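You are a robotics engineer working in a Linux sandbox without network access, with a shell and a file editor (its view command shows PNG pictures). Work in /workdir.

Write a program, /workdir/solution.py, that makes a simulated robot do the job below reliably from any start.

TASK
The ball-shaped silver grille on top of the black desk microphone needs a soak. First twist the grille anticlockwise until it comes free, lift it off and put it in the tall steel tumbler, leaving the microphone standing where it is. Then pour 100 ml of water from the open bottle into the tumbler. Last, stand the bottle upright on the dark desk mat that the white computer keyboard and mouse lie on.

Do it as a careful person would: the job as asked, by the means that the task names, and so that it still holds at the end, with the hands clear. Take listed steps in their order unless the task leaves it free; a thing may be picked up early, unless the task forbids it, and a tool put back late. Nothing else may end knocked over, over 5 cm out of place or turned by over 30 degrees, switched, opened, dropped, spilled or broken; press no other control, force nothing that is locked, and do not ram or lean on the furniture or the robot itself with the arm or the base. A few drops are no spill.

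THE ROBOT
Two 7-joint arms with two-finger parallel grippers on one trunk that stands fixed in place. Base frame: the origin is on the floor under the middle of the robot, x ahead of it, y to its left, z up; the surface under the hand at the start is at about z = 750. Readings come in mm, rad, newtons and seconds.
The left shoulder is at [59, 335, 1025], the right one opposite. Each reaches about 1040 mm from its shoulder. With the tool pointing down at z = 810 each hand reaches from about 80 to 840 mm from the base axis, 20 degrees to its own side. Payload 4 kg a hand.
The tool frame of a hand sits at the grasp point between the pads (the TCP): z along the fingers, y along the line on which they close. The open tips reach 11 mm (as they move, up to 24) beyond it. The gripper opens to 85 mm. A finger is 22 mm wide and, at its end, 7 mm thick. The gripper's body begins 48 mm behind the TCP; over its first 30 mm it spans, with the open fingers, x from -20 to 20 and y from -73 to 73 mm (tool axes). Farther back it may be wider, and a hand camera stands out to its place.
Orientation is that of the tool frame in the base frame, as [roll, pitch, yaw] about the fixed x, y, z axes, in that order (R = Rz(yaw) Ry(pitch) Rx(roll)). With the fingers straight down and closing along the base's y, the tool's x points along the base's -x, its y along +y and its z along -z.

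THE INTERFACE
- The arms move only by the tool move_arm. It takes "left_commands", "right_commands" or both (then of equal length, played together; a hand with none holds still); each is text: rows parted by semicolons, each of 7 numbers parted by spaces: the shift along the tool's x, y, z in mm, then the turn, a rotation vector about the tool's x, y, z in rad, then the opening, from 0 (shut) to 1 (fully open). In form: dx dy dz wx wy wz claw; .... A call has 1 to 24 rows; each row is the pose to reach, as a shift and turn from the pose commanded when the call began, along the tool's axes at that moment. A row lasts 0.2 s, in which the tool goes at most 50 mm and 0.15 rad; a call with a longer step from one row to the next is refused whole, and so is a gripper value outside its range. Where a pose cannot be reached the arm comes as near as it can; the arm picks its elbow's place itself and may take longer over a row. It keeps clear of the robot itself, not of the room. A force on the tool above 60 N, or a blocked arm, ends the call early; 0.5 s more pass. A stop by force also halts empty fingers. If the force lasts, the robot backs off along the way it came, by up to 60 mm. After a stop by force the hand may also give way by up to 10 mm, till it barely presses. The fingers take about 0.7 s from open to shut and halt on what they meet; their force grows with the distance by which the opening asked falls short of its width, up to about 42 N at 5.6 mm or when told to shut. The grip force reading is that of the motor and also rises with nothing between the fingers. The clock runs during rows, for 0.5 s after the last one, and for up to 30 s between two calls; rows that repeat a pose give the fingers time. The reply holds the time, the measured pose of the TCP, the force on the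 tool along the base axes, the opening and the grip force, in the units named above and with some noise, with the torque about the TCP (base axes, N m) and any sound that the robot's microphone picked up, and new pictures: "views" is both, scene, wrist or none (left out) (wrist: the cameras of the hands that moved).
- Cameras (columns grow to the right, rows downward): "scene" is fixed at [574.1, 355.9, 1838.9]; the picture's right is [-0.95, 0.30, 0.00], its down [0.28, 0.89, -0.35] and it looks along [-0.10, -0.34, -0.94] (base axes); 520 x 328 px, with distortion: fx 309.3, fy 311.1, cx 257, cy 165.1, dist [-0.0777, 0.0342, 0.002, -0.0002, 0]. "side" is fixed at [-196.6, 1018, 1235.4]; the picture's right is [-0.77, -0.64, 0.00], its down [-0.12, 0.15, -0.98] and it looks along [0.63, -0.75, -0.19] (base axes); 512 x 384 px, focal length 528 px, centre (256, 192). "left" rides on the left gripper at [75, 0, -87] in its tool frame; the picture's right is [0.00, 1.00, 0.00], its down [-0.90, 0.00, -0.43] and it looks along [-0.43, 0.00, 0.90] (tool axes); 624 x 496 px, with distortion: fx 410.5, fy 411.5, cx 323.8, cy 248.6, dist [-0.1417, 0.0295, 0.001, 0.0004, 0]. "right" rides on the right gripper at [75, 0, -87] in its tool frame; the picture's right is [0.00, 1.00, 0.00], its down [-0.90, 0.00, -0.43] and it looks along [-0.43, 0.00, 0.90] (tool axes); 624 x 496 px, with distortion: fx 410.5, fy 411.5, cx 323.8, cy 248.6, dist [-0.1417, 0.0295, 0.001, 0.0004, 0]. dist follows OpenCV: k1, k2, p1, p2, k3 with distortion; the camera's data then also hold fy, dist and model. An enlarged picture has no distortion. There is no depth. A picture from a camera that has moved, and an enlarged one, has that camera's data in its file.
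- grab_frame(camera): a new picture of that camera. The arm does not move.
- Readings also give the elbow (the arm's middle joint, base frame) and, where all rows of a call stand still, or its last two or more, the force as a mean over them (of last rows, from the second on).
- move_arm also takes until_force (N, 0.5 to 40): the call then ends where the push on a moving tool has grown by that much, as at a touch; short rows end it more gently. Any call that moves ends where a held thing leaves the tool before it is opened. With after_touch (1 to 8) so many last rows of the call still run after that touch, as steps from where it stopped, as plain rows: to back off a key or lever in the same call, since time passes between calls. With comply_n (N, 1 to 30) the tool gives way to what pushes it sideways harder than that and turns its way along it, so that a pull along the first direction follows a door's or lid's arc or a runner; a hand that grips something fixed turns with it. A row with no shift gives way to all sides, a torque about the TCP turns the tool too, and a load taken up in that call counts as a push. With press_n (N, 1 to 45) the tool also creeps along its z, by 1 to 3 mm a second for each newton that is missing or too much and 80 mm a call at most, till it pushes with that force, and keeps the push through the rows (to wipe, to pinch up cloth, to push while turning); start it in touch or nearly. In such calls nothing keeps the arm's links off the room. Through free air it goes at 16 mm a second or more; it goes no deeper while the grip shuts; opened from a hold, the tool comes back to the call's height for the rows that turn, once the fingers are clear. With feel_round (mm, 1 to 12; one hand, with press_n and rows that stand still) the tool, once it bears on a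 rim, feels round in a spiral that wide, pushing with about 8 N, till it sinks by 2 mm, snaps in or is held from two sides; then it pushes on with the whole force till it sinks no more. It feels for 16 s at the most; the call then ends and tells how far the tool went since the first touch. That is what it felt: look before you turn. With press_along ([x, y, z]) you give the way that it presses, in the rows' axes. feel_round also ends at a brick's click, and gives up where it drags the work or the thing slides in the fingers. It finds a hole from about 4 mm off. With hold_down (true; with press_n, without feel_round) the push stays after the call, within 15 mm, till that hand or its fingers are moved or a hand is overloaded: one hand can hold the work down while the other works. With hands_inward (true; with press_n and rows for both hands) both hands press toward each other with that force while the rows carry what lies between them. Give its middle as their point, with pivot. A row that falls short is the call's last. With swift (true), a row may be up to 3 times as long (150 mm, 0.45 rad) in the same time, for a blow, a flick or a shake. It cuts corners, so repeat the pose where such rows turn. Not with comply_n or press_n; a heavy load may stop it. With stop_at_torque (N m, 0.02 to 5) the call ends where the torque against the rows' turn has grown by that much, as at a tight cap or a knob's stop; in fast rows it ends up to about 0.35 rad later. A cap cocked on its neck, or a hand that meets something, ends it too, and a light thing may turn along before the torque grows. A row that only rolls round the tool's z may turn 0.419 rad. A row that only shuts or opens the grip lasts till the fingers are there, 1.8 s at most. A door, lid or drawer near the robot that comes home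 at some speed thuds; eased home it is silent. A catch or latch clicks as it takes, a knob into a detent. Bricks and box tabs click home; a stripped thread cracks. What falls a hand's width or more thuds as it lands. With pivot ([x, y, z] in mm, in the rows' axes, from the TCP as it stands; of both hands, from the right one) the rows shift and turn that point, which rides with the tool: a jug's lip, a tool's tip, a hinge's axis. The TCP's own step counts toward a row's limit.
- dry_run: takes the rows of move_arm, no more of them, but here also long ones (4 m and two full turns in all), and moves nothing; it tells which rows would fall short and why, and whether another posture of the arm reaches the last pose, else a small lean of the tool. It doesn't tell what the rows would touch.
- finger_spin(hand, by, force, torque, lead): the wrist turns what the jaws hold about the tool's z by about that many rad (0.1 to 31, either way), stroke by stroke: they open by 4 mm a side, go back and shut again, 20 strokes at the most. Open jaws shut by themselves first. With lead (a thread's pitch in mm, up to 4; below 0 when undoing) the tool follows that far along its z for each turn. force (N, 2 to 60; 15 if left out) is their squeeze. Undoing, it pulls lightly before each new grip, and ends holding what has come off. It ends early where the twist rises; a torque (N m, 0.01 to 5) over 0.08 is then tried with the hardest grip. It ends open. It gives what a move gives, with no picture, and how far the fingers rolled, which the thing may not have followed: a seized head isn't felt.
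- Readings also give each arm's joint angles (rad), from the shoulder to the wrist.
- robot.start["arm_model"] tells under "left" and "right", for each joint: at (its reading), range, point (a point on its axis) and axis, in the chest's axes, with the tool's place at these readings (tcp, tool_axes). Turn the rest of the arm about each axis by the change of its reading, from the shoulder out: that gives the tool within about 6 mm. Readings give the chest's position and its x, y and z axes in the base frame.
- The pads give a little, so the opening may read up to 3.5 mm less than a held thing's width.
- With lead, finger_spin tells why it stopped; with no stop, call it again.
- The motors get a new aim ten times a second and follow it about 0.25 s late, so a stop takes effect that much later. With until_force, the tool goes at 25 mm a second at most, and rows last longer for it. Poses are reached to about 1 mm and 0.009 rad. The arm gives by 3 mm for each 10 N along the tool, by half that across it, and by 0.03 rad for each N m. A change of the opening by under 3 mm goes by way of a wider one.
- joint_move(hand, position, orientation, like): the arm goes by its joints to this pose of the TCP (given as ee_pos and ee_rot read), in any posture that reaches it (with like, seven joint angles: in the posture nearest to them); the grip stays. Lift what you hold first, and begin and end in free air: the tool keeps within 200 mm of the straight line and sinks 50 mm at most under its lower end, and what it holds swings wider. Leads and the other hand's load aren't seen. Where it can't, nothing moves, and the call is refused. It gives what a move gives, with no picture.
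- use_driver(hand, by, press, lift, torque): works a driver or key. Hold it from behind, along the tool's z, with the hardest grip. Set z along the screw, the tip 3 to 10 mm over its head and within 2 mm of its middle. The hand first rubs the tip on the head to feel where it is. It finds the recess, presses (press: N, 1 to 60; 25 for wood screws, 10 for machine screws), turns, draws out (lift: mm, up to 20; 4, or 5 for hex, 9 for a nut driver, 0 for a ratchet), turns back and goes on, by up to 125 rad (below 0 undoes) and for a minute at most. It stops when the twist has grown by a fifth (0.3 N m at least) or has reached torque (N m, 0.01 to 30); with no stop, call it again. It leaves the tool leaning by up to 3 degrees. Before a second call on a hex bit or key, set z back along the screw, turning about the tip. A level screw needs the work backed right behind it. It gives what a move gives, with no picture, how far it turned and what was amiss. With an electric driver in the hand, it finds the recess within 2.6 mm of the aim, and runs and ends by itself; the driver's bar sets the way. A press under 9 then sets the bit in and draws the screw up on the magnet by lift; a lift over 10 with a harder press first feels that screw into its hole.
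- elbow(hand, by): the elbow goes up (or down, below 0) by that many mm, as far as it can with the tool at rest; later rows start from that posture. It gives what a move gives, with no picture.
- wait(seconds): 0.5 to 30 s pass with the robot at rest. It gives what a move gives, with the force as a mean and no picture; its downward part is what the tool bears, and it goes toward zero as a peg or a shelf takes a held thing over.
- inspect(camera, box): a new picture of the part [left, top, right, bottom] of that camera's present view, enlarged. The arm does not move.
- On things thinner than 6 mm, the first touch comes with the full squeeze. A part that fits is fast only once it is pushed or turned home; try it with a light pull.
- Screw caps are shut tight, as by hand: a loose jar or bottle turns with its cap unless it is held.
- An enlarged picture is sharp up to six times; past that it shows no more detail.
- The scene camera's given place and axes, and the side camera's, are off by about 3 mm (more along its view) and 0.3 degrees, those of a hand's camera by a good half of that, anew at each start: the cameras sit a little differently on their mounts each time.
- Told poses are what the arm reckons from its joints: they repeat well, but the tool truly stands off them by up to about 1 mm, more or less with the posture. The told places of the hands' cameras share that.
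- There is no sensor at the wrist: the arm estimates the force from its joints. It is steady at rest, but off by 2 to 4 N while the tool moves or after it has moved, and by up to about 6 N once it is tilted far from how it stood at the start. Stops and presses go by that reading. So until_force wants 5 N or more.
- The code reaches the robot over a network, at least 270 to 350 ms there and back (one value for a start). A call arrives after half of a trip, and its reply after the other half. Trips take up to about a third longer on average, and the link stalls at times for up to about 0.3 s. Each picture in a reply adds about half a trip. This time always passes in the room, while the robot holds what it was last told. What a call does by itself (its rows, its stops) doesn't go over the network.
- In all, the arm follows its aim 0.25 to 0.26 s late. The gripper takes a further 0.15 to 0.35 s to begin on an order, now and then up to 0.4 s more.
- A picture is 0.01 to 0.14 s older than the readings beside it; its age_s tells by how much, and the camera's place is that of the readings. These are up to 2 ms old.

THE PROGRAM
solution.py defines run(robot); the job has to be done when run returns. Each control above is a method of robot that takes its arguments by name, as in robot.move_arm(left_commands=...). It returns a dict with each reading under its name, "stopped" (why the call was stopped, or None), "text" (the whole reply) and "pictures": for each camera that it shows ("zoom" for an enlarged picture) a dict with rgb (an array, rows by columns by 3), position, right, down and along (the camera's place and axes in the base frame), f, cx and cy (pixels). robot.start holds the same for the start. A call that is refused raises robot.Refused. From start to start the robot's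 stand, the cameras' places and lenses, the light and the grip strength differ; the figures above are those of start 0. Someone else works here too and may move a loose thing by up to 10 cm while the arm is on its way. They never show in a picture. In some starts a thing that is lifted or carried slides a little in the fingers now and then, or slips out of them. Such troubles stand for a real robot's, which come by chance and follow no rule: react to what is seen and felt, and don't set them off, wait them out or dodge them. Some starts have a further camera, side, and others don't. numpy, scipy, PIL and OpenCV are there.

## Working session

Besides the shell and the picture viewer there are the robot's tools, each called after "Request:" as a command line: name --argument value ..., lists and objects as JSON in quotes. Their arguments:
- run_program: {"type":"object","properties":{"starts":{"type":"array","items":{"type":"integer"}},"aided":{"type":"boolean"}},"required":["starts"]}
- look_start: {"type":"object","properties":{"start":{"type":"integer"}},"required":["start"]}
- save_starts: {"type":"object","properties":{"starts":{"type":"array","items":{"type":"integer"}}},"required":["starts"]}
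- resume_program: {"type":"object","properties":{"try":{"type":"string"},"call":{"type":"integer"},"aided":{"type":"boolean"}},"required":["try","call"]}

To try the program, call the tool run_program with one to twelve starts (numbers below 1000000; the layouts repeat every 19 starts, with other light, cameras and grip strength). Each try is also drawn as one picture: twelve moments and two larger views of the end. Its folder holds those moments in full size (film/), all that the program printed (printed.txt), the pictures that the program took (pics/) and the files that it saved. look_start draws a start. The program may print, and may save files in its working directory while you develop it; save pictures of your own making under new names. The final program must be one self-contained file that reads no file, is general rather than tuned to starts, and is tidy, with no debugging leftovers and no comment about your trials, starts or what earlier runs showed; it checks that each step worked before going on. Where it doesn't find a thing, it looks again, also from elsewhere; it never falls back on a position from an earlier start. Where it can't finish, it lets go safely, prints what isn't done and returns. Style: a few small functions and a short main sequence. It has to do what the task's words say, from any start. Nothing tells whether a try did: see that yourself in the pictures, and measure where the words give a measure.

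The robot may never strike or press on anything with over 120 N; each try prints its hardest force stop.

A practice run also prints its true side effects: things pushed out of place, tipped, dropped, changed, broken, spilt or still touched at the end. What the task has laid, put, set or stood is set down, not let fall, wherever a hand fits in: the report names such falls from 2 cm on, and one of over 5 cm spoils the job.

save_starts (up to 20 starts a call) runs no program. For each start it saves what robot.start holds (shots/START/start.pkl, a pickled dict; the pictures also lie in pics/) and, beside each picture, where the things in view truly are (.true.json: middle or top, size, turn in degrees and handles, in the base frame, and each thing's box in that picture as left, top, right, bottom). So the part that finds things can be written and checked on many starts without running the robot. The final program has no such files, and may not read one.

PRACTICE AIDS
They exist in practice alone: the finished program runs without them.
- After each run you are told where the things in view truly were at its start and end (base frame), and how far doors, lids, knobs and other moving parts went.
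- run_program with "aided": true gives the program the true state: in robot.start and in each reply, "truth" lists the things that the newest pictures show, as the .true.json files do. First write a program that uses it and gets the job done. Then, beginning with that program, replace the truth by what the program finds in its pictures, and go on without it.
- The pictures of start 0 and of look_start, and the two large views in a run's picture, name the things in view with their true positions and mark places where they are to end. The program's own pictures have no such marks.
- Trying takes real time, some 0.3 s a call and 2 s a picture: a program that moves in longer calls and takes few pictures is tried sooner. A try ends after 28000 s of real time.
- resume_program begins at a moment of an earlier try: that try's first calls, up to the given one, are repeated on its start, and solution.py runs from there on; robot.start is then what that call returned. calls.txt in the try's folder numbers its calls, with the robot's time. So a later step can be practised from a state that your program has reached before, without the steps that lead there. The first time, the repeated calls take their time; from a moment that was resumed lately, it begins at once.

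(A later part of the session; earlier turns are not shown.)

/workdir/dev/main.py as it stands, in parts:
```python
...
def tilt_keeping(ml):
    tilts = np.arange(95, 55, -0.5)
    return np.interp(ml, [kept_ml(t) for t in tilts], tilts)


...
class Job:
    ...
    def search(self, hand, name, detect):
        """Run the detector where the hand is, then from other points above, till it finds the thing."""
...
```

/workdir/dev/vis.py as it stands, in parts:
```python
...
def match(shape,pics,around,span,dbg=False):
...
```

Request:
run_program --starts '[101,102,103,104,105,106,107,108,109,110,111,114]'

```text
start 101: the program ran to its end; ended at 234 s after 98 calls; force stops 0; side effects: none; picture: runs/017_start101/film.png
truly, at the start (base frame, mm): desk microphone middle [470.0, -180.0, 840.0], turned -90.0 degrees; water bottle middle [470.0, 200.0, 856.0], turned -90.0 degrees; steel tumbler middle [500.0, 50.0, 830.0], turned -90.0 degrees; desk mat middle [766.0, 305.0, 751.0], turned -91.0 degrees; microphone grille middle [470.0, -180.0, 939.0], turned -90.0 degrees; microphone plug middle [350.0, -100.0, 759.0], turned 0.0 degrees; microphone lead middle [473.0, -241.0, 768.0]; lid middle [400.0, 300.0, 756.0], turned -90.0 degrees
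truly, at the end (base frame, mm): desk microphone middle [470.0, -179.0, 840.0], turned -90.0 degrees; water bottle middle [695.0, 143.0, 859.0], turned -51.0 degrees; steel tumbler middle [500.0, 49.0, 830.0], turned -90.0 degrees; desk mat middle [766.0, 305.0, 751.0], turned -91.0 degrees; microphone plug middle [350.0, -100.0, 759.0], turned 0.0 degrees; microphone grille middle [505.0, 47.0, 775.0], turned -133.0 degrees; microphone lead middle [473.0, -240.0, 768.0]; arrow down key middle [809.0, 220.0, 759.0], slid to -0.0 (shut 0.0, open 2.0); arrow right key middle [808.0, 201.0, 759.0], slid to -0.0 (shut 0.0, open 2.0); arrow left key middle [809.0, 239.0, 759.0], slid to -0.0 (shut 0.0, open 2.0); right ctrl key middle [809.0, 266.0, 759.0], slid to -0.0 (shut 0.0, open 2.0); number pad zero key middle [808.0, 170.0, 759.0], slid to -0.0 (shut 0.0, open 2.0); menu key middle [809.0, 293.0, 759.0], slid to -0.0 (shut 0.0, open 2.0); number pad point key middle [808.0, 142.0, 759.0], slid to -0.0 (shut 0.0, open 2.0); arrow up key middle [827.0, 220.0, 760.0], slid to -0.0 (shut 0.0, open 2.0); number pad one key middle [827.0, 179.0, 760.0], slid to -0.0 (shut 0.0, open 2.0)
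truly, parts that move: mouse button slides from 0 (shut) to 1 (open) mm: -0 at the start, -0 to -0 on the way, -0 at the end; number pad comma key slides from 0 (shut) to 2 (open) mm: -0 at the start, -0 to -0 on the way, -0 at the end; number pad point key slides from 0 (shut) to 2 (open) mm: -0 at the start, -0 to -0 on the way, -0 at the end; number pad ok key slides from 0 (shut) to 2 (open) mm: -0 at the start, -0 to -0 on the way, -0 at the end; number pad zero key slides from 0 (shut) to 2 (open) mm: -0 at the start, -0 to -0 on the way, -0 at the end; number pad three key slides from 0 (shut) to 2 (open) mm: -0 at the start, -0 to -0 on the way, -0 at the end; arrow right key slides from 0 (shut) to 2 (open) mm: -0 at the start, -0 to -0 on the way, -0 at the end; number pad two key slides from 0 (shut) to 2 (open) mm: -0 at the start, -0 to -0 on the way, -0 at the end
Poured 101 ml.
Done.
calls 98 pics 34 real 989

start 102: the program ran to its end; ended at 224 s after 98 calls; force stops 0; side effects: none; picture: runs/017_start102/film.png
truly, at the start (base frame, mm): desk microphone middle [520.0, -280.0, 840.0], turned -90.0 degrees; water bottle middle [520.0, 100.0, 856.0], turned -90.0 degrees; steel tumbler middle [550.0, -50.0, 830.0], turned -90.0 degrees; desk mat middle [816.0, 205.0, 751.0], turned -91.0 degrees; microphone grille middle [520.0, -280.0, 939.0], turned -90.0 degrees; microphone plug middle [400.0, -200.0, 759.0], turned 0.0 degrees; microphone lead middle [523.0, -341.0, 768.0]
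truly, at the end (base frame, mm): desk microphone middle [520.0, -279.0, 840.0], turned -90.0 degrees; water bottle middle [747.0, 35.0, 859.0], turned -42.0 degrees; steel tumbler middle [550.0, -50.0, 830.0], turned -90.0 degrees; desk mat middle [816.0, 205.0, 751.0], turned -91.0 degrees; microphone plug middle [400.0, -200.0, 759.0], turned 0.0 degrees; microphone grille middle [547.0, -47.0, 775.0], turned -153.0 degrees; microphone lead middle [523.0, -340.0, 768.0]; arrow right key middle [858.0, 101.0, 759.0], slid to -0.0 (shut 0.0, open 2.0); number pad zero key middle [858.0, 70.0, 759.0], slid to -0.0 (shut 0.0, open 2.0); arrow down key middle [859.0, 120.0, 759.0], slid to -0.0 (shut 0.0, open 2.0); arrow left key middle [859.0, 139.0, 759.0], slid to -0.0 (shut 0.0, open 2.0); number pad point key middle [858.0, 42.0, 759.0], slid to -0.0 (shut 0.0, open 2.0); number pad comma key middle [858.0, 23.0, 759.0], slid to -0.0 (shut 0.0, open 2.0); right ctrl key middle [859.0, 166.0, 759.0], slid to -0.0 (shut 0.0, open 2.0); number pad one key middle [877.0, 79.0, 760.0], slid to -0.0 (shut 0.0, open 2.0); arrow up key middle [877.0, 120.0, 760.0], slid to -0.0 (shut 0.0, open 2.0)
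truly, parts that move: number pad comma key slides from 0 (shut) to 2 (open) mm: -0 at the start, -0 to -0 on the way, -0 at the end; number pad point key slides from 0 (shut) to 2 (open) mm: -0 at the start, -0 to -0 on the way, -0 at the end; number pad ok key slides from 0 (shut) to 2 (open) mm: -0 at the start, -0 to -0 on the way, -0 at the end; number pad zero key slides from 0 (shut) to 2 (open) mm: -0 at the start, -0 to -0 on the way, -0 at the end; number pad three key slides from 0 (shut) to 2 (open) mm: -0 at the start, -0 to -0 on the way, -0 at the end; arrow right key slides from 0 (shut) to 2 (open) mm: -0 at the start, -0 to -0 on the way, -0 at the end; number pad two key slides from 0 (shut) to 2 (open) mm: -0 at the start, -0 to -0 on the way, -0 at the end; menu key slides from 0 (shut) to 2 (open) mm: -0 at the start, -0 to -0 on the way, -0 at the end
Poured 101 ml.
Done.
calls 98 pics 34 real 974

start 103: the program ran to its end; ended at 222 s after 95 calls; force stops 0; side effects: none; picture: runs/017_start103/film.png
truly, at the start (base frame, mm): desk microphone middle [520.0, -230.0, 840.0], turned -90.0 degrees; water bottle middle [520.0, 150.0, 856.0], turned -90.0 degrees; steel tumbler middle [550.0, 0.0, 830.0], turned -90.0 degrees; desk mat middle [816.0, 255.0, 751.0], turned -91.0 degrees; microphone grille middle [520.0, -230.0, 939.0], turned -90.0 degrees; microphone plug middle [400.0, -150.0, 759.0], turned 0.0 degrees; microphone lead middle [523.0, -291.0, 768.0]; lid middle [450.0, 250.0, 756.0], turned -90.0 degrees
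truly, at the end (base frame, mm): desk microphone middle [519.0, -231.0, 840.0], turned -90.0 degrees; water bottle middle [752.0, 87.0, 859.0], turned -44.0 degrees; steel tumbler middle [550.0, -1.0, 830.0], turned -90.0 degrees; desk mat middle [816.0, 255.0, 751.0], turned -91.0 degrees; microphone grille middle [545.0, -6.0, 778.0], turned -166.0 degrees; microphone plug middle [400.0, -150.0, 759.0], turned 0.0 degrees; microphone lead middle [522.0, -291.0, 768.0]; arrow right key middle [858.0, 151.0, 759.0], slid to -0.0 (shut 0.0, open 2.0); arrow down key middle [859.0, 170.0, 759.0], slid to -0.0 (shut 0.0, open 2.0); number pad zero key middle [858.0, 120.0, 759.0], slid to -0.0 (shut 0.0, open 2.0); arrow left key middle [859.0, 189.0, 759.0], slid to -0.0 (shut 0.0, open 2.0); number pad point key middle [858.0, 92.0, 759.0], slid to -0.0 (shut 0.0, open 2.0); right ctrl key middle [859.0, 216.0, 759.0], slid to -0.0 (shut 0.0, open 2.0); number pad comma key middle [858.0, 73.0, 759.0], slid to -0.0 (shut 0.0, open 2.0); arrow up key middle [877.0, 170.0, 760.0], slid to -0.0 (shut 0.0, open 2.0); number pad one key middle [877.0, 129.0, 760.0], slid to -0.0 (shut 0.0, open 2.0)
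truly, parts that move: number pad comma key slides from 0 (shut) to 2 (open) mm: -0 at the start, -0 to -0 on the way, -0 at the end; number pad point key slides from 0 (shut) to 2 (open) mm: -0 at the start, -0 to -0 on the way, -0 at the end; number pad ok key slides from 0 (shut) to 2 (open) mm: -0 at the start, -0 to -0 on the way, -0 at the end; number pad zero key slides from 0 (shut) to 2 (open) mm: -0 at the start, -0 to -0 on the way, -0 at the end; number pad three key slides from 0 (shut) to 2 (open) mm: -0 at the start, -0 to -0 on the way, -0 at the end; arrow right key slides from 0 (shut) to 2 (open) mm: -0 at the start, -0 to -0 on the way, -0 at the end; number pad two key slides from 0 (shut) to 2 (open) mm: -0 at the start, -0 to -0 on the way, -0 at the end; menu key slides from 0 (shut) to 2 (open) mm: -0 at the start, -0 to -0 on the way, -0 at the end
Poured 94 ml.
Done.
calls 95 pics 34 real 893

start 104: the program ran to its end; ended at 229 s after 95 calls; force stops 0; side effects: none; picture: runs/017_start104/film.png
truly, at the start (base frame, mm): desk microphone middle [470.0, -180.0, 840.0], turned -90.0 degrees; water bottle middle [470.0, 200.0, 856.0], turned -90.0 degrees; steel tumbler middle [500.0, 50.0, 830.0], turned -90.0 degrees; desk mat middle [766.0, 305.0, 751.0], turned -91.0 degrees; microphone grille middle [470.0, -180.0, 939.0], turned -90.0 degrees; microphone plug middle [350.0, -100.0, 759.0], turned 0.0 degrees
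truly, at the end (base frame, mm): desk microphone middle [470.0, -180.0, 840.0], turned -90.0 degrees; water bottle middle [698.0, 141.0, 859.0], turned -45.0 degrees; steel tumbler middle [500.0, 50.0, 830.0], turned -90.0 degrees; desk mat middle [766.0, 305.0, 751.0], turned -91.0 degrees; microphone grille middle [505.0, 46.0, 777.0], turned 166.0 degrees; microphone plug middle [350.0, -100.0, 759.0], turned 0.0 degrees; microphone lead middle [473.0, -241.0, 768.0]; arrow down key middle [809.0, 220.0, 759.0], slid to -0.0 (shut 0.0, open 2.0); arrow right key middle [808.0, 201.0, 759.0], slid to -0.0 (shut 0.0, open 2.0); arrow left key middle [809.0, 239.0, 759.0], slid to -0.0 (shut 0.0, open 2.0); right ctrl key middle [809.0, 266.0, 759.0], slid to -0.0 (shut 0.0, open 2.0); number pad zero key middle [808.0, 170.0, 759.0], slid to -0.0 (shut 0.0, open 2.0); menu key middle [809.0, 293.0, 759.0], slid to -0.0 (shut 0.0, open 2.0); number pad point key middle [808.0, 142.0, 759.0], slid to -0.0 (shut 0.0, open 2.0); arrow up key middle [827.0, 220.0, 760.0], slid to -0.0 (shut 0.0, open 2.0); number pad one key middle [827.0, 179.0, 760.0], slid to -0.0 (shut 0.0, open 2.0)
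truly, parts that move: number pad comma key slides from 0 (shut) to 2 (open) mm: -0 at the start, -0 to -0 on the way, -0 at the end; number pad point key slides from 0 (shut) to 2 (open) mm: -0 at the start, -0 to -0 on the way, -0 at the end; number pad ok key slides from 0 (shut) to 2 (open) mm: -0 at the start, -0 to -0 on the way, -0 at the end; number pad zero key slides from 0 (shut) to 2 (open) mm: -0 at the start, -0 to -0 on the way, -0 at the end; number pad three key slides from 0 (shut) to 2 (open) mm: -0 at the start, -0 to -0 on the way, -0 at the end; arrow right key slides from 0 (shut) to 2 (open) mm: -0 at the start, -0 to -0 on the way, -0 at the end; number pad two key slides from 0 (shut) to 2 (open) mm: -0 at the start, -0 to -0 on the way, -0 at the end; menu key slides from 0 (shut) to 2 (open) mm: -0 at the start, -0 to -0 on the way, -0 at the end
Poured 101 ml.
Done.
calls 95 pics 34 real 919

start 105: the program ran to its end; ended at 227 s after 95 calls; force stops 0; side effects: none; picture: runs/017_start105/film.png
truly, at the start (base frame, mm): desk microphone middle [520.0, -280.0, 840.0], turned -90.0 degrees; water bottle middle [520.0, 100.0, 856.0], turned -90.0 degrees; steel tumbler middle [550.0, -50.0, 830.0], turned -90.0 degrees; desk mat middle [816.0, 205.0, 751.0], turned -91.0 degrees; microphone grille middle [520.0, -280.0, 939.0], turned -90.0 degrees; lid middle [450.0, 200.0, 756.0], turned -90.0 degrees
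truly, at the end (base frame, mm): desk microphone middle [520.0, -280.0, 840.0], turned -90.0 degrees; water bottle middle [754.0, 37.0, 859.0], turned -47.0 degrees; steel tumbler middle [550.0, -49.0, 830.0], turned -90.0 degrees; desk mat middle [816.0, 205.0, 751.0], turned -91.0 degrees; microphone plug middle [400.0, -200.0, 759.0], turned 0.0 degrees; microphone grille middle [551.0, -52.0, 775.0], turned 127.0 degrees; microphone lead middle [523.0, -340.0, 768.0]; arrow right key middle [858.0, 101.0, 759.0], slid to -0.0 (shut 0.0, open 2.0); arrow down key middle [859.0, 120.0, 759.0], slid to -0.0 (shut 0.0, open 2.0); number pad zero key middle [858.0, 70.0, 759.0], slid to -0.0 (shut 0.0, open 2.0); arrow left key middle [859.0, 139.0, 759.0], slid to -0.0 (shut 0.0, open 2.0); number pad point key middle [858.0, 42.0, 759.0], slid to -0.0 (shut 0.0, open 2.0); right ctrl key middle [859.0, 166.0, 759.0], slid to -0.0 (shut 0.0, open 2.0); number pad comma key middle [858.0, 23.0, 759.0], slid to -0.0 (shut 0.0, open 2.0); number pad one key middle [877.0, 79.0, 760.0], slid to -0.0 (shut 0.0, open 2.0); arrow up key middle [877.0, 120.0, 760.0], slid to -0.0 (shut 0.0, open 2.0)
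truly, parts that move: number pad comma key slides from 0 (shut) to 2 (open) mm: -0 at the start, -0 to -0 on the way, -0 at the end; number pad point key slides from 0 (shut) to 2 (open) mm: -0 at the start, -0 to -0 on the way, -0 at the end; number pad ok key slides from 0 (shut) to 2 (open) mm: -0 at the start, -0 to -0 on the way, -0 at the end; number pad zero key slides from 0 (shut) to 2 (open) mm: -0 at the start, -0 to -0 on the way, -0 at the end; number pad three key slides from 0 (shut) to 2 (open) mm: -0 at the start, -0 to -0 on the way, -0 at the end; arrow right key slides from 0 (shut) to 2 (open) mm: -0 at the start, -0 to -0 on the way, -0 at the end; number pad two key slides from 0 (shut) to 2 (open) mm: -0 at the start, -0 to -0 on the way, -0 at the end; menu key slides from 0 (shut) to 2 (open) mm: -0 at the start, -0 to -0 on the way, -0 at the end
Poured 94 ml.
Done.
calls 95 pics 34 real 932

start 106: the program ran to its end; ended at 222 s after 96 calls; force stops 0; side effects: none; picture: runs/017_start106/film.png
truly, at the start (base frame, mm): desk microphone middle [520.0, -230.0, 840.0], turned -90.0 degrees; water bottle middle [520.0, 150.0, 856.0], turned -90.0 degrees; steel tumbler middle [550.0, 0.0, 830.0], turned -90.0 degrees; desk mat middle [816.0, 255.0, 751.0], turned -91.0 degrees; microphone grille middle [520.0, -230.0, 939.0], turned -90.0 degrees; microphone plug middle [400.0, -150.0, 759.0], turned 0.0 degrees; lid middle [450.0, 250.0, 756.0], turned -90.0 degrees
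truly, at the end (base frame, mm): desk microphone middle [518.0, -232.0, 840.0], turned -90.0 degrees; water bottle middle [744.0, 98.0, 859.0], turned -46.0 degrees; steel tumbler middle [550.0, -1.0, 830.0], turned -90.0 degrees; desk mat middle [816.0, 255.0, 751.0], turned -91.0 degrees; microphone grille middle [552.0, -4.0, 778.0], turned -175.0 degrees; microphone plug middle [400.0, -150.0, 759.0], turned 0.0 degrees; microphone lead middle [521.0, -292.0, 768.0]; arrow right key middle [858.0, 151.0, 759.0], slid to -0.0 (shut 0.0, open 2.0); arrow down key middle [859.0, 170.0, 759.0], slid to -0.0 (shut 0.0, open 2.0); arrow left key middle [859.0, 189.0, 759.0], slid to -0.0 (shut 0.0, open 2.0); number pad zero key middle [858.0, 120.0, 759.0], slid to -0.0 (shut 0.0, open 2.0); right ctrl key middle [859.0, 216.0, 759.0], slid to -0.0 (shut 0.0, open 2.0); number pad point key middle [858.0, 92.0, 759.0], slid to -0.0 (shut 0.0, open 2.0); arrow up key middle [877.0, 170.0, 760.0], slid to -0.0 (shut 0.0, open 2.0); number pad comma key middle [858.0, 73.0, 759.0], slid to -0.0 (shut 0.0, open 2.0); menu key middle [859.0, 243.0, 759.0], slid to -0.0 (shut 0.0, open 2.0)
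truly, parts that move: number pad comma key slides from 0 (shut) to 2 (open) mm: -0 at the start, -0 to -0 on the way, -0 at the end; number pad point key slides from 0 (shut) to 2 (open) mm: -0 at the start, -0 to -0 on the way, -0 at the end; number pad ok key slides from 0 (shut) to 2 (open) mm: -0 at the start, -0 to -0 on the way, -0 at the end; number pad zero key slides from 0 (shut) to 2 (open) mm: -0 at the start, -0 to -0 on the way, -0 at the end; number pad three key slides from 0 (shut) to 2 (open) mm: -0 at the start, -0 to -0 on the way, -0 at the end; arrow right key slides from 0 (shut) to 2 (open) mm: -0 at the start, -0 to -0 on the way, -0 at the end; number pad two key slides from 0 (shut) to 2 (open) mm: -0 at the start, -0 to -0 on the way, -0 at the end; menu key slides from 0 (shut) to 2 (open) mm: -0 at the start, -0 to -0 on the way, -0 at the end
Poured 101 ml.
Done.
calls 96 pics 34 real 902

start 107: the program ran to its end; ended at 231 s after 100 calls; force stops 0; side effects: none; picture: runs/017_start107/film.png
truly, at the start (base frame, mm): desk microphone middle [520.0, -280.0, 840.0], turned -90.0 degrees; water bottle middle [520.0, 100.0, 856.0], turned -90.0 degrees; steel tumbler middle [550.0, -50.0, 830.0], turned -90.0 degrees; desk mat middle [816.0, 205.0, 751.0], turned -91.0 degrees; microphone grille middle [520.0, -280.0, 939.0], turned -90.0 degrees; microphone plug middle [400.0, -199.0, 759.0], turned 0.0 degrees; lid middle [450.0, 200.0, 756.0], turned -90.0 degrees; microphone lead middle [523.0, -341.0, 768.0]
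truly, at the end (base frame, mm): desk microphone middle [518.0, -282.0, 840.0], turned -90.0 degrees; water bottle middle [749.0, 44.0, 859.0], turned -40.0 degrees; steel tumbler middle [550.0, -51.0, 830.0], turned -90.0 degrees; desk mat middle [816.0, 205.0, 751.0], turned -91.0 degrees; microphone grille middle [544.0, -48.0, 782.0], turned -154.0 degrees; microphone plug middle [400.0, -200.0, 759.0], turned 0.0 degrees; microphone lead middle [522.0, -342.0, 768.0]; arrow right key middle [858.0, 102.0, 759.0], slid to -0.0 (shut 0.0, open 2.0); arrow down key middle [859.0, 120.0, 759.0], slid to -0.0 (shut 0.0, open 2.0); number pad zero key middle [858.0, 70.0, 759.0], slid to -0.0 (shut 0.0, open 2.0); arrow left key middle [859.0, 139.0, 759.0], slid to -0.0 (shut 0.0, open 2.0); number pad point key middle [858.0, 42.0, 759.0], slid to -0.0 (shut 0.0, open 2.0); right ctrl key middle [859.0, 166.0, 759.0], slid to -0.0 (shut 0.0, open 2.0); number pad comma key middle [858.0, 23.0, 759.0], slid to -0.0 (shut 0.0, open 2.0); arrow up key middle [877.0, 120.0, 760.0], slid to -0.0 (shut 0.0, open 2.0); number pad one key middle [877.0, 79.0, 760.0], slid to -0.0 (shut 0.0, open 2.0)
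truly, parts that move: number pad comma key slides from 0 (shut) to 2 (open) mm: -0 at the start, -0 to -0 on the way, -0 at the end; number pad point key slides from 0 (shut) to 2 (open) mm: -0 at the start, -0 to -0 on the way, -0 at the end; number pad ok key slides from 0 (shut) to 2 (open) mm: -0 at the start, -0 to -0 on the way, -0 at the end; number pad zero key slides from 0 (shut) to 2 (open) mm: -0 at the start, -0 to -0 on the way, -0 at the end; number pad three key slides from 0 (shut) to 2 (open) mm: -0 at the start, -0 to -0 on the way, -0 at the end; arrow right key slides from 0 (shut) to 2 (open) mm: -0 at the start, -0 to -0 on the way, -0 at the end; number pad two key slides from 0 (shut) to 2 (open) mm: -0 at the start, -0 to -0 on the way, -0 at the end; menu key slides from 0 (shut) to 2 (open) mm: -0 at the start, -0 to -0 on the way, -0 at the end
Poured 100 ml.
Done.
calls 100 pics 34 real 944

start 108: the program ran to its end; ended at 246 s after 112 calls; force stops 0; side effects: none; picture: runs/017_start108/film.png
truly, at the start (base frame, mm): desk microphone middle [520.0, -230.0, 840.0], turned -90.0 degrees; water bottle middle [520.0, 150.0, 856.0], turned -90.0 degrees; steel tumbler middle [550.0, 0.0, 830.0], turned -90.0 degrees; desk mat middle [816.0, 255.0, 751.0], turned -91.0 degrees; microphone grille middle [520.0, -230.0, 939.0], turned -90.0 degrees; microphone plug middle [400.0, -150.0, 759.0], turned 0.0 degrees
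truly, at the end (base frame, mm): desk microphone middle [520.0, -230.0, 840.0], turned -90.0 degrees; water bottle middle [747.0, 87.0, 859.0], turned -45.0 degrees; steel tumbler middle [550.0, -1.0, 830.0], turned -90.0 degrees; desk mat middle [816.0, 255.0, 751.0], turned -91.0 degrees; microphone grille middle [550.0, -4.0, 778.0], turned -169.0 degrees; microphone plug middle [400.0, -150.0, 759.0], turned 0.0 degrees; microphone lead middle [523.0, -290.0, 768.0]; arrow right key middle [858.0, 151.0, 759.0], slid to -0.0 (shut 0.0, open 2.0); arrow down key middle [859.0, 170.0, 759.0], slid to -0.0 (shut 0.0, open 2.0); number pad zero key middle [858.0, 120.0, 759.0], slid to -0.0 (shut 0.0, open 2.0); arrow left key middle [859.0, 189.0, 759.0], slid to -0.0 (shut 0.0, open 2.0); number pad point key middle [858.0, 92.0, 759.0], slid to -0.0 (shut 0.0, open 2.0); right ctrl key middle [859.0, 216.0, 759.0], slid to -0.0 (shut 0.0, open 2.0); number pad comma key middle [858.0, 73.0, 759.0], slid to -0.0 (shut 0.0, open 2.0); arrow up key middle [877.0, 170.0, 760.0], slid to -0.0 (shut 0.0, open 2.0); number pad one key middle [877.0, 129.0, 760.0], slid to -0.0 (shut 0.0, open 2.0)
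truly, parts that move: number pad comma key slides from 0 (shut) to 2 (open) mm: -0 at the start, -0 to -0 on the way, -0 at the end; number pad point key slides from 0 (shut) to 2 (open) mm: -0 at the start, -0 to -0 on the way, -0 at the end; number pad ok key slides from 0 (shut) to 2 (open) mm: -0 at the start, -0 to -0 on the way, -0 at the end; number pad zero key slides from 0 (shut) to 2 (open) mm: -0 at the start, -0 to -0 on the way, -0 at the end; number pad three key slides from 0 (shut) to 2 (open) mm: -0 at the start, -0 to -0 on the way, -0 at the end; arrow right key slides from 0 (shut) to 2 (open) mm: -0 at the start, -0 to -0 on the way, -0 at the end; number pad two key slides from 0 (shut) to 2 (open) mm: -0 at the start, -0 to -0 on the way, -0 at the end; menu key slides from 0 (shut) to 2 (open) mm: -0 at the start, -0 to -0 on the way, -0 at the end
Poured 96 ml.
Done.
calls 112 pics 39 real 1067

start 109: the program ran to its end; ended at 219 s after 95 calls; force stops 0; side effects: none; picture: runs/017_start109/film.png
truly, at the start (base frame, mm): desk microphone middle [520.0, -280.0, 840.0], turned -90.0 degrees; water bottle middle [520.0, 100.0, 856.0], turned -90.0 degrees; steel tumbler middle [550.0, -50.0, 830.0], turned -90.0 degrees; desk mat middle [816.0, 205.0, 751.0], turned -91.0 degrees; microphone grille middle [520.0, -280.0, 939.0], turned -90.0 degrees; microphone plug middle [400.0, -200.0, 759.0], turned 0.0 degrees; microphone lead middle [523.0, -341.0, 768.0]
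truly, at the end (base frame, mm): desk microphone middle [520.0, -280.0, 840.0], turned -90.0 degrees; water bottle middle [746.0, 39.0, 859.0], turned -39.0 degrees; steel tumbler middle [550.0, -50.0, 830.0], turned -90.0 degrees; desk mat middle [816.0, 205.0, 751.0], turned -91.0 degrees; microphone plug middle [400.0, -200.0, 759.0], turned 0.0 degrees; microphone grille middle [554.0, -55.0, 775.0], turned -134.0 degrees; microphone lead middle [523.0, -341.0, 768.0]; arrow right key middle [858.0, 101.0, 759.0], slid to -0.0 (shut 0.0, open 2.0); arrow down key middle [859.0, 120.0, 759.0], slid to -0.0 (shut 0.0, open 2.0); number pad zero key middle [858.0, 70.0, 759.0], slid to -0.0 (shut 0.0, open 2.0); arrow left key middle [859.0, 139.0, 759.0], slid to -0.0 (shut 0.0, open 2.0); number pad point key middle [858.0, 42.0, 759.0], slid to -0.0 (shut 0.0, open 2.0); right ctrl key middle [859.0, 166.0, 759.0], slid to -0.0 (shut 0.0, open 2.0); number pad comma key middle [858.0, 23.0, 759.0], slid to -0.0 (shut 0.0, open 2.0); number pad one key middle [877.0, 79.0, 760.0], slid to -0.0 (shut 0.0, open 2.0); arrow up key middle [877.0, 120.0, 760.0], slid to -0.0 (shut 0.0, open 2.0)
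truly, parts that move: number pad comma key slides from 0 (shut) to 2 (open) mm: -0 at the start, -0 to -0 on the way, -0 at the end; number pad point key slides from 0 (shut) to 2 (open) mm: -0 at the start, -0 to -0 on the way, -0 at the end; number pad ok key slides from 0 (shut) to 2 (open) mm: -0 at the start, -0 to -0 on the way, -0 at the end; number pad zero key slides from 0 (shut) to 2 (open) mm: -0 at the start, -0 to -0 on the way, -0 at the end; number pad three key slides from 0 (shut) to 2 (open) mm: -0 at the start, -0 to -0 on the way, -0 at the end; arrow right key slides from 0 (shut) to 2 (open) mm: -0 at the start, -0 to -0 on the way, -0 at the end; number pad two key slides from 0 (shut) to 2 (open) mm: -0 at the start, -0 to -0 on the way, -0 at the end; menu key slides from 0 (shut) to 2 (open) mm: -0 at the start, -0 to -0 on the way, -0 at the end
Poured 99 ml.
Done.
calls 95 pics 34 real 943

start 110: the program ran to its end; ended at 226 s after 94 calls; force stops 0; side effects: none; picture: runs/017_start110/film.png
truly, at the start (base frame, mm): desk microphone middle [520.0, -230.0, 840.0], turned -90.0 degrees; water bottle middle [520.0, 150.0, 856.0], turned -90.0 degrees; steel tumbler middle [550.0, 0.0, 830.0], turned -90.0 degrees; desk mat middle [816.0, 255.0, 751.0], turned -91.0 degrees; microphone grille middle [520.0, -230.0, 939.0], turned -90.0 degrees; microphone plug middle [400.0, -149.0, 759.0], turned 0.0 degrees
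truly, at the end (base frame, mm): desk microphone middle [519.0, -231.0, 840.0], turned -90.0 degrees; water bottle middle [747.0, 93.0, 859.0], turned -45.0 degrees; steel tumbler middle [550.0, -1.0, 830.0], turned -90.0 degrees; desk mat middle [816.0, 255.0, 751.0], turned -91.0 degrees; microphone plug middle [400.0, -149.0, 759.0], turned 0.0 degrees; microphone grille middle [550.0, 5.0, 777.0], turned -148.0 degrees; microphone lead middle [522.0, -291.0, 768.0]; arrow right key middle [858.0, 152.0, 759.0], slid to -0.0 (shut 0.0, open 2.0); arrow down key middle [859.0, 170.0, 759.0], slid to -0.0 (shut 0.0, open 2.0); number pad zero key middle [858.0, 120.0, 759.0], slid to -0.0 (shut 0.0, open 2.0); arrow left key middle [859.0, 189.0, 759.0], slid to -0.0 (shut 0.0, open 2.0); right ctrl key middle [859.0, 216.0, 759.0], slid to -0.0 (shut 0.0, open 2.0); number pad point key middle [858.0, 92.0, 759.0], slid to -0.0 (shut 0.0, open 2.0); number pad comma key middle [858.0, 73.0, 759.0], slid to -0.0 (shut 0.0, open 2.0); arrow up key middle [877.0, 170.0, 760.0], slid to -0.0 (shut 0.0, open 2.0); number pad one key middle [877.0, 129.0, 760.0], slid to -0.0 (shut 0.0, open 2.0)
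truly, parts that move: number pad comma key slides from 0 (shut) to 2 (open) mm: -0 at the start, -0 to -0 on the way, -0 at the end; number pad point key slides from 0 (shut) to 2 (open) mm: -0 at the start, -0 to -0 on the way, -0 at the end; number pad ok key slides from 0 (shut) to 2 (open) mm: -0 at the start, -0 to -0 on the way, -0 at the end; number pad zero key slides from 0 (shut) to 2 (open) mm: -0 at the start, -0 to -0 on the way, -0 at the end; number pad three key slides from 0 (shut) to 2 (open) mm: -0 at the start, -0 to -0 on the way, -0 at the end; arrow right key slides from 0 (shut) to 2 (open) mm: -0 at the start, -0 to -0 on the way, -0 at the end; number pad two key slides from 0 (shut) to 2 (open) mm: -0 at the start, -0 to -0 on the way, -0 at the end; menu key slides from 0 (shut) to 2 (open) mm: -0 at the start, -0 to -0 on the way, -0 at the end
Poured 96 ml.
Done.
calls 94 pics 34 real 914

start 111: the program ran to its end; ended at 217 s after 95 calls; force stops 0; side effects: none; picture: runs/017_start111/film.png
truly, at the start (base frame, mm): desk microphone middle [520.0, -230.0, 840.0], turned -90.0 degrees; water bottle middle [520.0, 150.0, 856.0], turned -90.0 degrees; steel tumbler middle [550.0, 0.0, 830.0], turned -90.0 degrees; desk mat middle [816.0, 255.0, 751.0], turned -91.0 degrees; microphone grille middle [520.0, -230.0, 939.0], turned -90.0 degrees; lid middle [450.0, 250.0, 756.0], turned -90.0 degrees; microphone plug middle [400.0, -150.0, 759.0], turned 0.0 degrees
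truly, at the end (base frame, mm): desk microphone middle [520.0, -229.0, 840.0], turned -90.0 degrees; water bottle middle [753.0, 84.0, 859.0], turned -51.0 degrees; steel tumbler middle [550.0, 0.0, 830.0], turned -90.0 degrees; desk mat middle [816.0, 255.0, 751.0], turned -91.0 degrees; microphone plug middle [400.0, -150.0, 759.0], turned 0.0 degrees; microphone grille middle [555.0, 1.0, 777.0], turned 178.0 degrees; microphone lead middle [523.0, -290.0, 768.0]; arrow right key middle [858.0, 151.0, 759.0], slid to -0.0 (shut 0.0, open 2.0); arrow down key middle [859.0, 170.0, 759.0], slid to -0.0 (shut 0.0, open 2.0); number pad zero key middle [858.0, 120.0, 759.0], slid to -0.0 (shut 0.0, open 2.0); arrow left key middle [859.0, 189.0, 759.0], slid to -0.0 (shut 0.0, open 2.0); number pad point key middle [858.0, 92.0, 759.0], slid to -0.0 (shut 0.0, open 2.0); right ctrl key middle [859.0, 216.0, 759.0], slid to -0.0 (shut 0.0, open 2.0); number pad comma key middle [858.0, 73.0, 759.0], slid to -0.0 (shut 0.0, open 2.0); number pad one key middle [877.0, 129.0, 760.0], slid to -0.0 (shut 0.0, open 2.0); arrow up key middle [877.0, 170.0, 760.0], slid to -0.0 (shut 0.0, open 2.0)
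truly, parts that move: number pad comma key slides from 0 (shut) to 2 (open) mm: -0 at the start, -0 to -0 on the way, -0 at the end; number pad point key slides from 0 (shut) to 2 (open) mm: -0 at the start, -0 to -0 on the way, -0 at the end; number pad ok key slides from 0 (shut) to 2 (open) mm: -0 at the start, -0 to -0 on the way, -0 at the end; number pad zero key slides from 0 (shut) to 2 (open) mm: -0 at the start, -0 to -0 on the way, -0 at the end; number pad three key slides from 0 (shut) to 2 (open) mm: -0 at the start, -0 to -0 on the way, -0 at the end; arrow right key slides from 0 (shut) to 2 (open) mm: -0 at the start, -0 to -0 on the way, -0 at the end; number pad two key slides from 0 (shut) to 2 (open) mm: -0 at the start, -0 to -0 on the way, -0 at the end; menu key slides from 0 (shut) to 2 (open) mm: -0 at the start, -0 to -0 on the way, -0 at the end
Poured 106 ml.
Done.
calls 95 pics 34 real 905

start 114: the program ran to its end; ended at 256 s after 110 calls; force stops 0; side effects: none; picture: runs/017_start114/film.png
truly, at the start (base frame, mm): desk microphone middle [470.0, -180.0, 840.0], turned -90.0 degrees; water bottle middle [470.0, 200.0, 856.0], turned -90.0 degrees; steel tumbler middle [500.0, 50.0, 830.0], turned -90.0 degrees; desk mat middle [766.0, 305.0, 751.0], turned -91.0 degrees; microphone grille middle [470.0, -180.0, 939.0], turned -90.0 degrees; lid middle [400.0, 300.0, 756.0], turned -90.0 degrees
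truly, at the end (base frame, mm): desk microphone middle [469.0, -181.0, 840.0], turned -90.0 degrees; water bottle middle [701.0, 139.0, 859.0], turned -52.0 degrees; steel tumbler middle [500.0, 50.0, 830.0], turned -90.0 degrees; desk mat middle [766.0, 305.0, 751.0], turned -91.0 degrees; microphone plug middle [350.0, -100.0, 759.0], turned 0.0 degrees; microphone grille middle [498.0, 54.0, 775.0], turned 174.0 degrees; microphone lead middle [472.0, -241.0, 768.0]; arrow down key middle [809.0, 220.0, 759.0], slid to -0.0 (shut 0.0, open 2.0); arrow right key middle [808.0, 201.0, 759.0], slid to -0.0 (shut 0.0, open 2.0); arrow left key middle [809.0, 239.0, 759.0], slid to -0.0 (shut 0.0, open 2.0); number pad zero key middle [808.0, 170.0, 759.0], slid to -0.0 (shut 0.0, open 2.0); right ctrl key middle [809.0, 266.0, 759.0], slid to -0.0 (shut 0.0, open 2.0); number pad point key middle [808.0, 142.0, 759.0], slid to -0.0 (shut 0.0, open 2.0); menu key middle [809.0, 293.0, 759.0], slid to -0.0 (shut 0.0, open 2.0); arrow up key middle [827.0, 220.0, 760.0], slid to -0.0 (shut 0.0, open 2.0); number pad one key middle [827.0, 179.0, 760.0], slid to -0.0 (shut 0.0, open 2.0)
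truly, parts that move: number pad zero key slides from 0 (shut) to 2 (open) mm: -0 at the start, -0 to -0 on the way, -0 at the end; mouse button slides from 0 (shut) to 1 (open) mm: -0 at the start, -0 to -0 on the way, -0 at the end; right ctrl key slides from 0 (shut) to 2 (open) mm: -0 at the start, -0 to -0 on the way, -0 at the end; menu key slides from 0 (shut) to 2 (open) mm: -0 at the start, -0 to -0 on the way, -0 at the end; right shift key slides from 0 (shut) to 2 (open) mm: -0 at the start, -0 to -0 on the way, -0 at the end; enter key slides from 0 (shut) to 2 (open) mm: -0 at the start, -0 to -0 on the way, -0 at the end; right alt key slides from 0 (shut) to 2 (open) mm: -0 at the start, -0 to -0 on the way, -0 at the end; arrow left key slides from 0 (shut) to 2 (open) mm: -0 at the start, -0 to -0 on the way, -0 at the end
Poured 103 ml.
Done.
calls 110 pics 39 real 987
```

View /workdir/runs/017_start103/film.png

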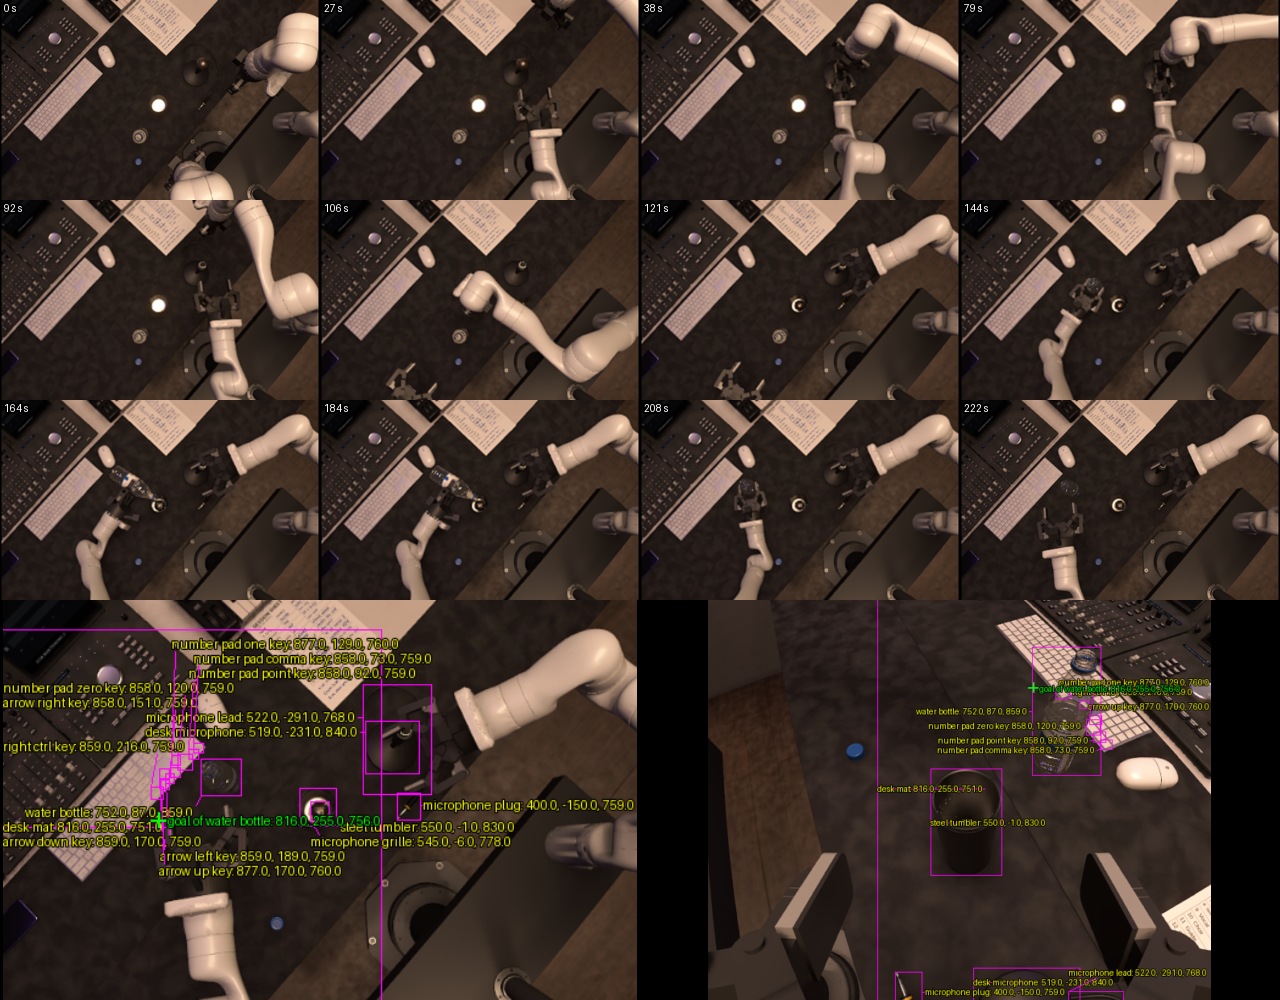

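```bash
cd /workdir/dev; cp main.py main_v4.py; cat > pq.py <<'E'
import sys,re,glob,numpy as np, main as M
for f in sorted(glob.glob(f'/workdir/runs/{sys.argv[1]}*/trace.txt')):
    W=[];T=[];tk=[]
    for l in open(f):
        w=l.split()
        if w[0]=='water_level': W.append(float(w[1]))
        elif len(w)>3 and w[3]=='l' and w[2]=='wait':
            t=float(re.search(r'\] t([\d.]+)',l).group(1))
            if t>72: T.append(t)
    if len(W)!=len(T)+1: print(f.split('/')[-2],'irregular',W,T); continue
    ml=(np.array(W)-2)*M.ML_PER_MM
    print(f.split('/')[-2],'W0 %.1f'%W[0],' | '.join('t%.2f -> %3.0f (x%+.2f)'%(t,ml[0]-m,t-M.tilt_keeping(m)) for t,m in zip(T,ml[1:])))
E
python pq.py '01[237]' | grep -v 'irregular \[\]'; cat > cf.py <<'E'
import sys,re,glob,collections,numpy as np
S=collections.defaultdict(list)
for f in sorted(glob.glob(f'/workdir/runs/{sys.argv[1]}*/trace.txt')):
    c=collections.Counter()
    for l in open(f):
        m=re.match(r"\s+best_fit \['(.*)'\] ([\d.]+)",l)
        if m: c[m[1]]+=1; S[m[1],c[m[1]]].append(float(m[2]))
        m=re.match(r"\s+glare (-?[\d.]+)",l)
        if m: S['glare',0].append(float(m[1]))
print('; '.join('%s%d %.2f-%.2f'%(*k,min(v),max(v)) for k,v in sorted(S.items())))
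E
python cf.py 017
```

```text
012_start0 W0 139.3 t81.00 ->  49 (x+1.37) | t83.41 -> 105 (x+1.03)
012_start1 W0 139.3 t80.89 ->  50 (x+1.18) | t83.07 ->  95 (x+1.16)
012_start3 W0 139.3 t80.89 ->  45 (x+1.45) | t83.41 ->  89 (x+1.75) | t83.47 -> 106 (x+1.06)
012_start4 W0 140.3 t80.60 ->  49 (x+1.13) | t83.41 -> 104 (x+1.20)
012_start6 W0 140.1 t81.00 ->  58 (x+0.98) | t83.01 -> 100 (x+0.97)
012_start7 W0 138.8 t80.89 ->  46 (x+1.29) | t83.41 ->  92 (x+1.57) | t83.41 -> 107 (x+0.89)
013_start12 W0 139.1 t81.12 ->  63 (x+0.72) | t83.01 -> 104 (x+0.67)
013_start17 irregular [138.6, 118.1, 116.4, 104.6] [81.41, 82.78]
013_start23 W0 139.1 t81.12 ->  60 (x+0.87) | t83.01 -> 101 (x+0.80)
013_start25 irregular [138.3, 138.3] []
013_start5 W0 139.8 t80.78 ->  63 (x+0.49) | t82.61 ->  99 (x+0.57)
013_start8 W0 139.1 t81.06 ->  47 (x+1.46) | t83.53 ->  97 (x+1.49)
017_start101 W0 140.1 t81.12 ->  63 (x+0.87) | t82.78 -> 101 (x+0.71)
017_start102 W0 138.3 t81.18 ->  57 (x+0.96) | t83.24 -> 101 (x+0.90)
017_start103 W0 137.6 t81.18 ->  63 (x+0.56) | t82.90 ->  94 (x+0.79)
017_start104 W0 139.6 t81.12 ->  49 (x+1.52) | t83.70 -> 102 (x+1.52)
017_start105 W0 139.3 t80.89 ->  60 (x+0.67) | t82.78 ->  94 (x+0.91)
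017_start106 W0 138.6 t81.06 ->  70 (x+0.25) | t82.61 -> 101 (x+0.33)
017_start107 W0 139.8 t80.78 ->  64 (x+0.41) | t82.72 -> 100 (x+0.65)
017_start108 W0 138.1 t81.18 ->  65 (x+0.52) | t82.78 ->  87 (x+1.05) | t82.78 ->  96 (x+0.64)
017_start109 W0 139.6 t81.06 ->  52 (x+1.30) | t83.30 ->  99 (x+1.23)
017_start110 W0 138.6 t81.18 ->  61 (x+0.81) | t83.01 ->  96 (x+0.94)
017_start111 W0 137.8 t81.23 ->  62 (x+0.68) | t83.18 -> 106 (x+0.57)
017_start114 W0 138.1 t81.52 ->  76 (x+0.35) | t82.38 ->  92 (x+0.45) | t82.72 -> 103 (x+0.27)
bottle1 0.54-0.74; bottle2 0.71-0.85; bottle3 0.65-0.75; bottle4 0.62-0.85; bottle5 0.56-0.87; bottle6 0.47-0.61; covered tumbler1 0.59-0.73; covered tumbler2 0.60-0.74; covered tumbler3 0.67-0.70; glare0 -0.12-0.08; grille1 0.81-0.91; microphone1 0.70-0.88; microphone2 0.68-0.84; microphone3 0.56-0.69; microphone4 0.63-0.79; microphone5 0.56-0.73; mounted grille1 0.52-0.69; mounted grille2 0.61-0.74; rim1 0.50-0.66; rim2 0.53-0.67; tumbler1 0.64-0.91; tumbler2 0.63-0.74; tumbler3 0.64-0.76; tumbler4 0.61-0.75; tumbler5 0.62-0.76; tumbler6 0.62-0.73; tumbler7 0.68-0.68; tumbler8 0.67-0.67
```

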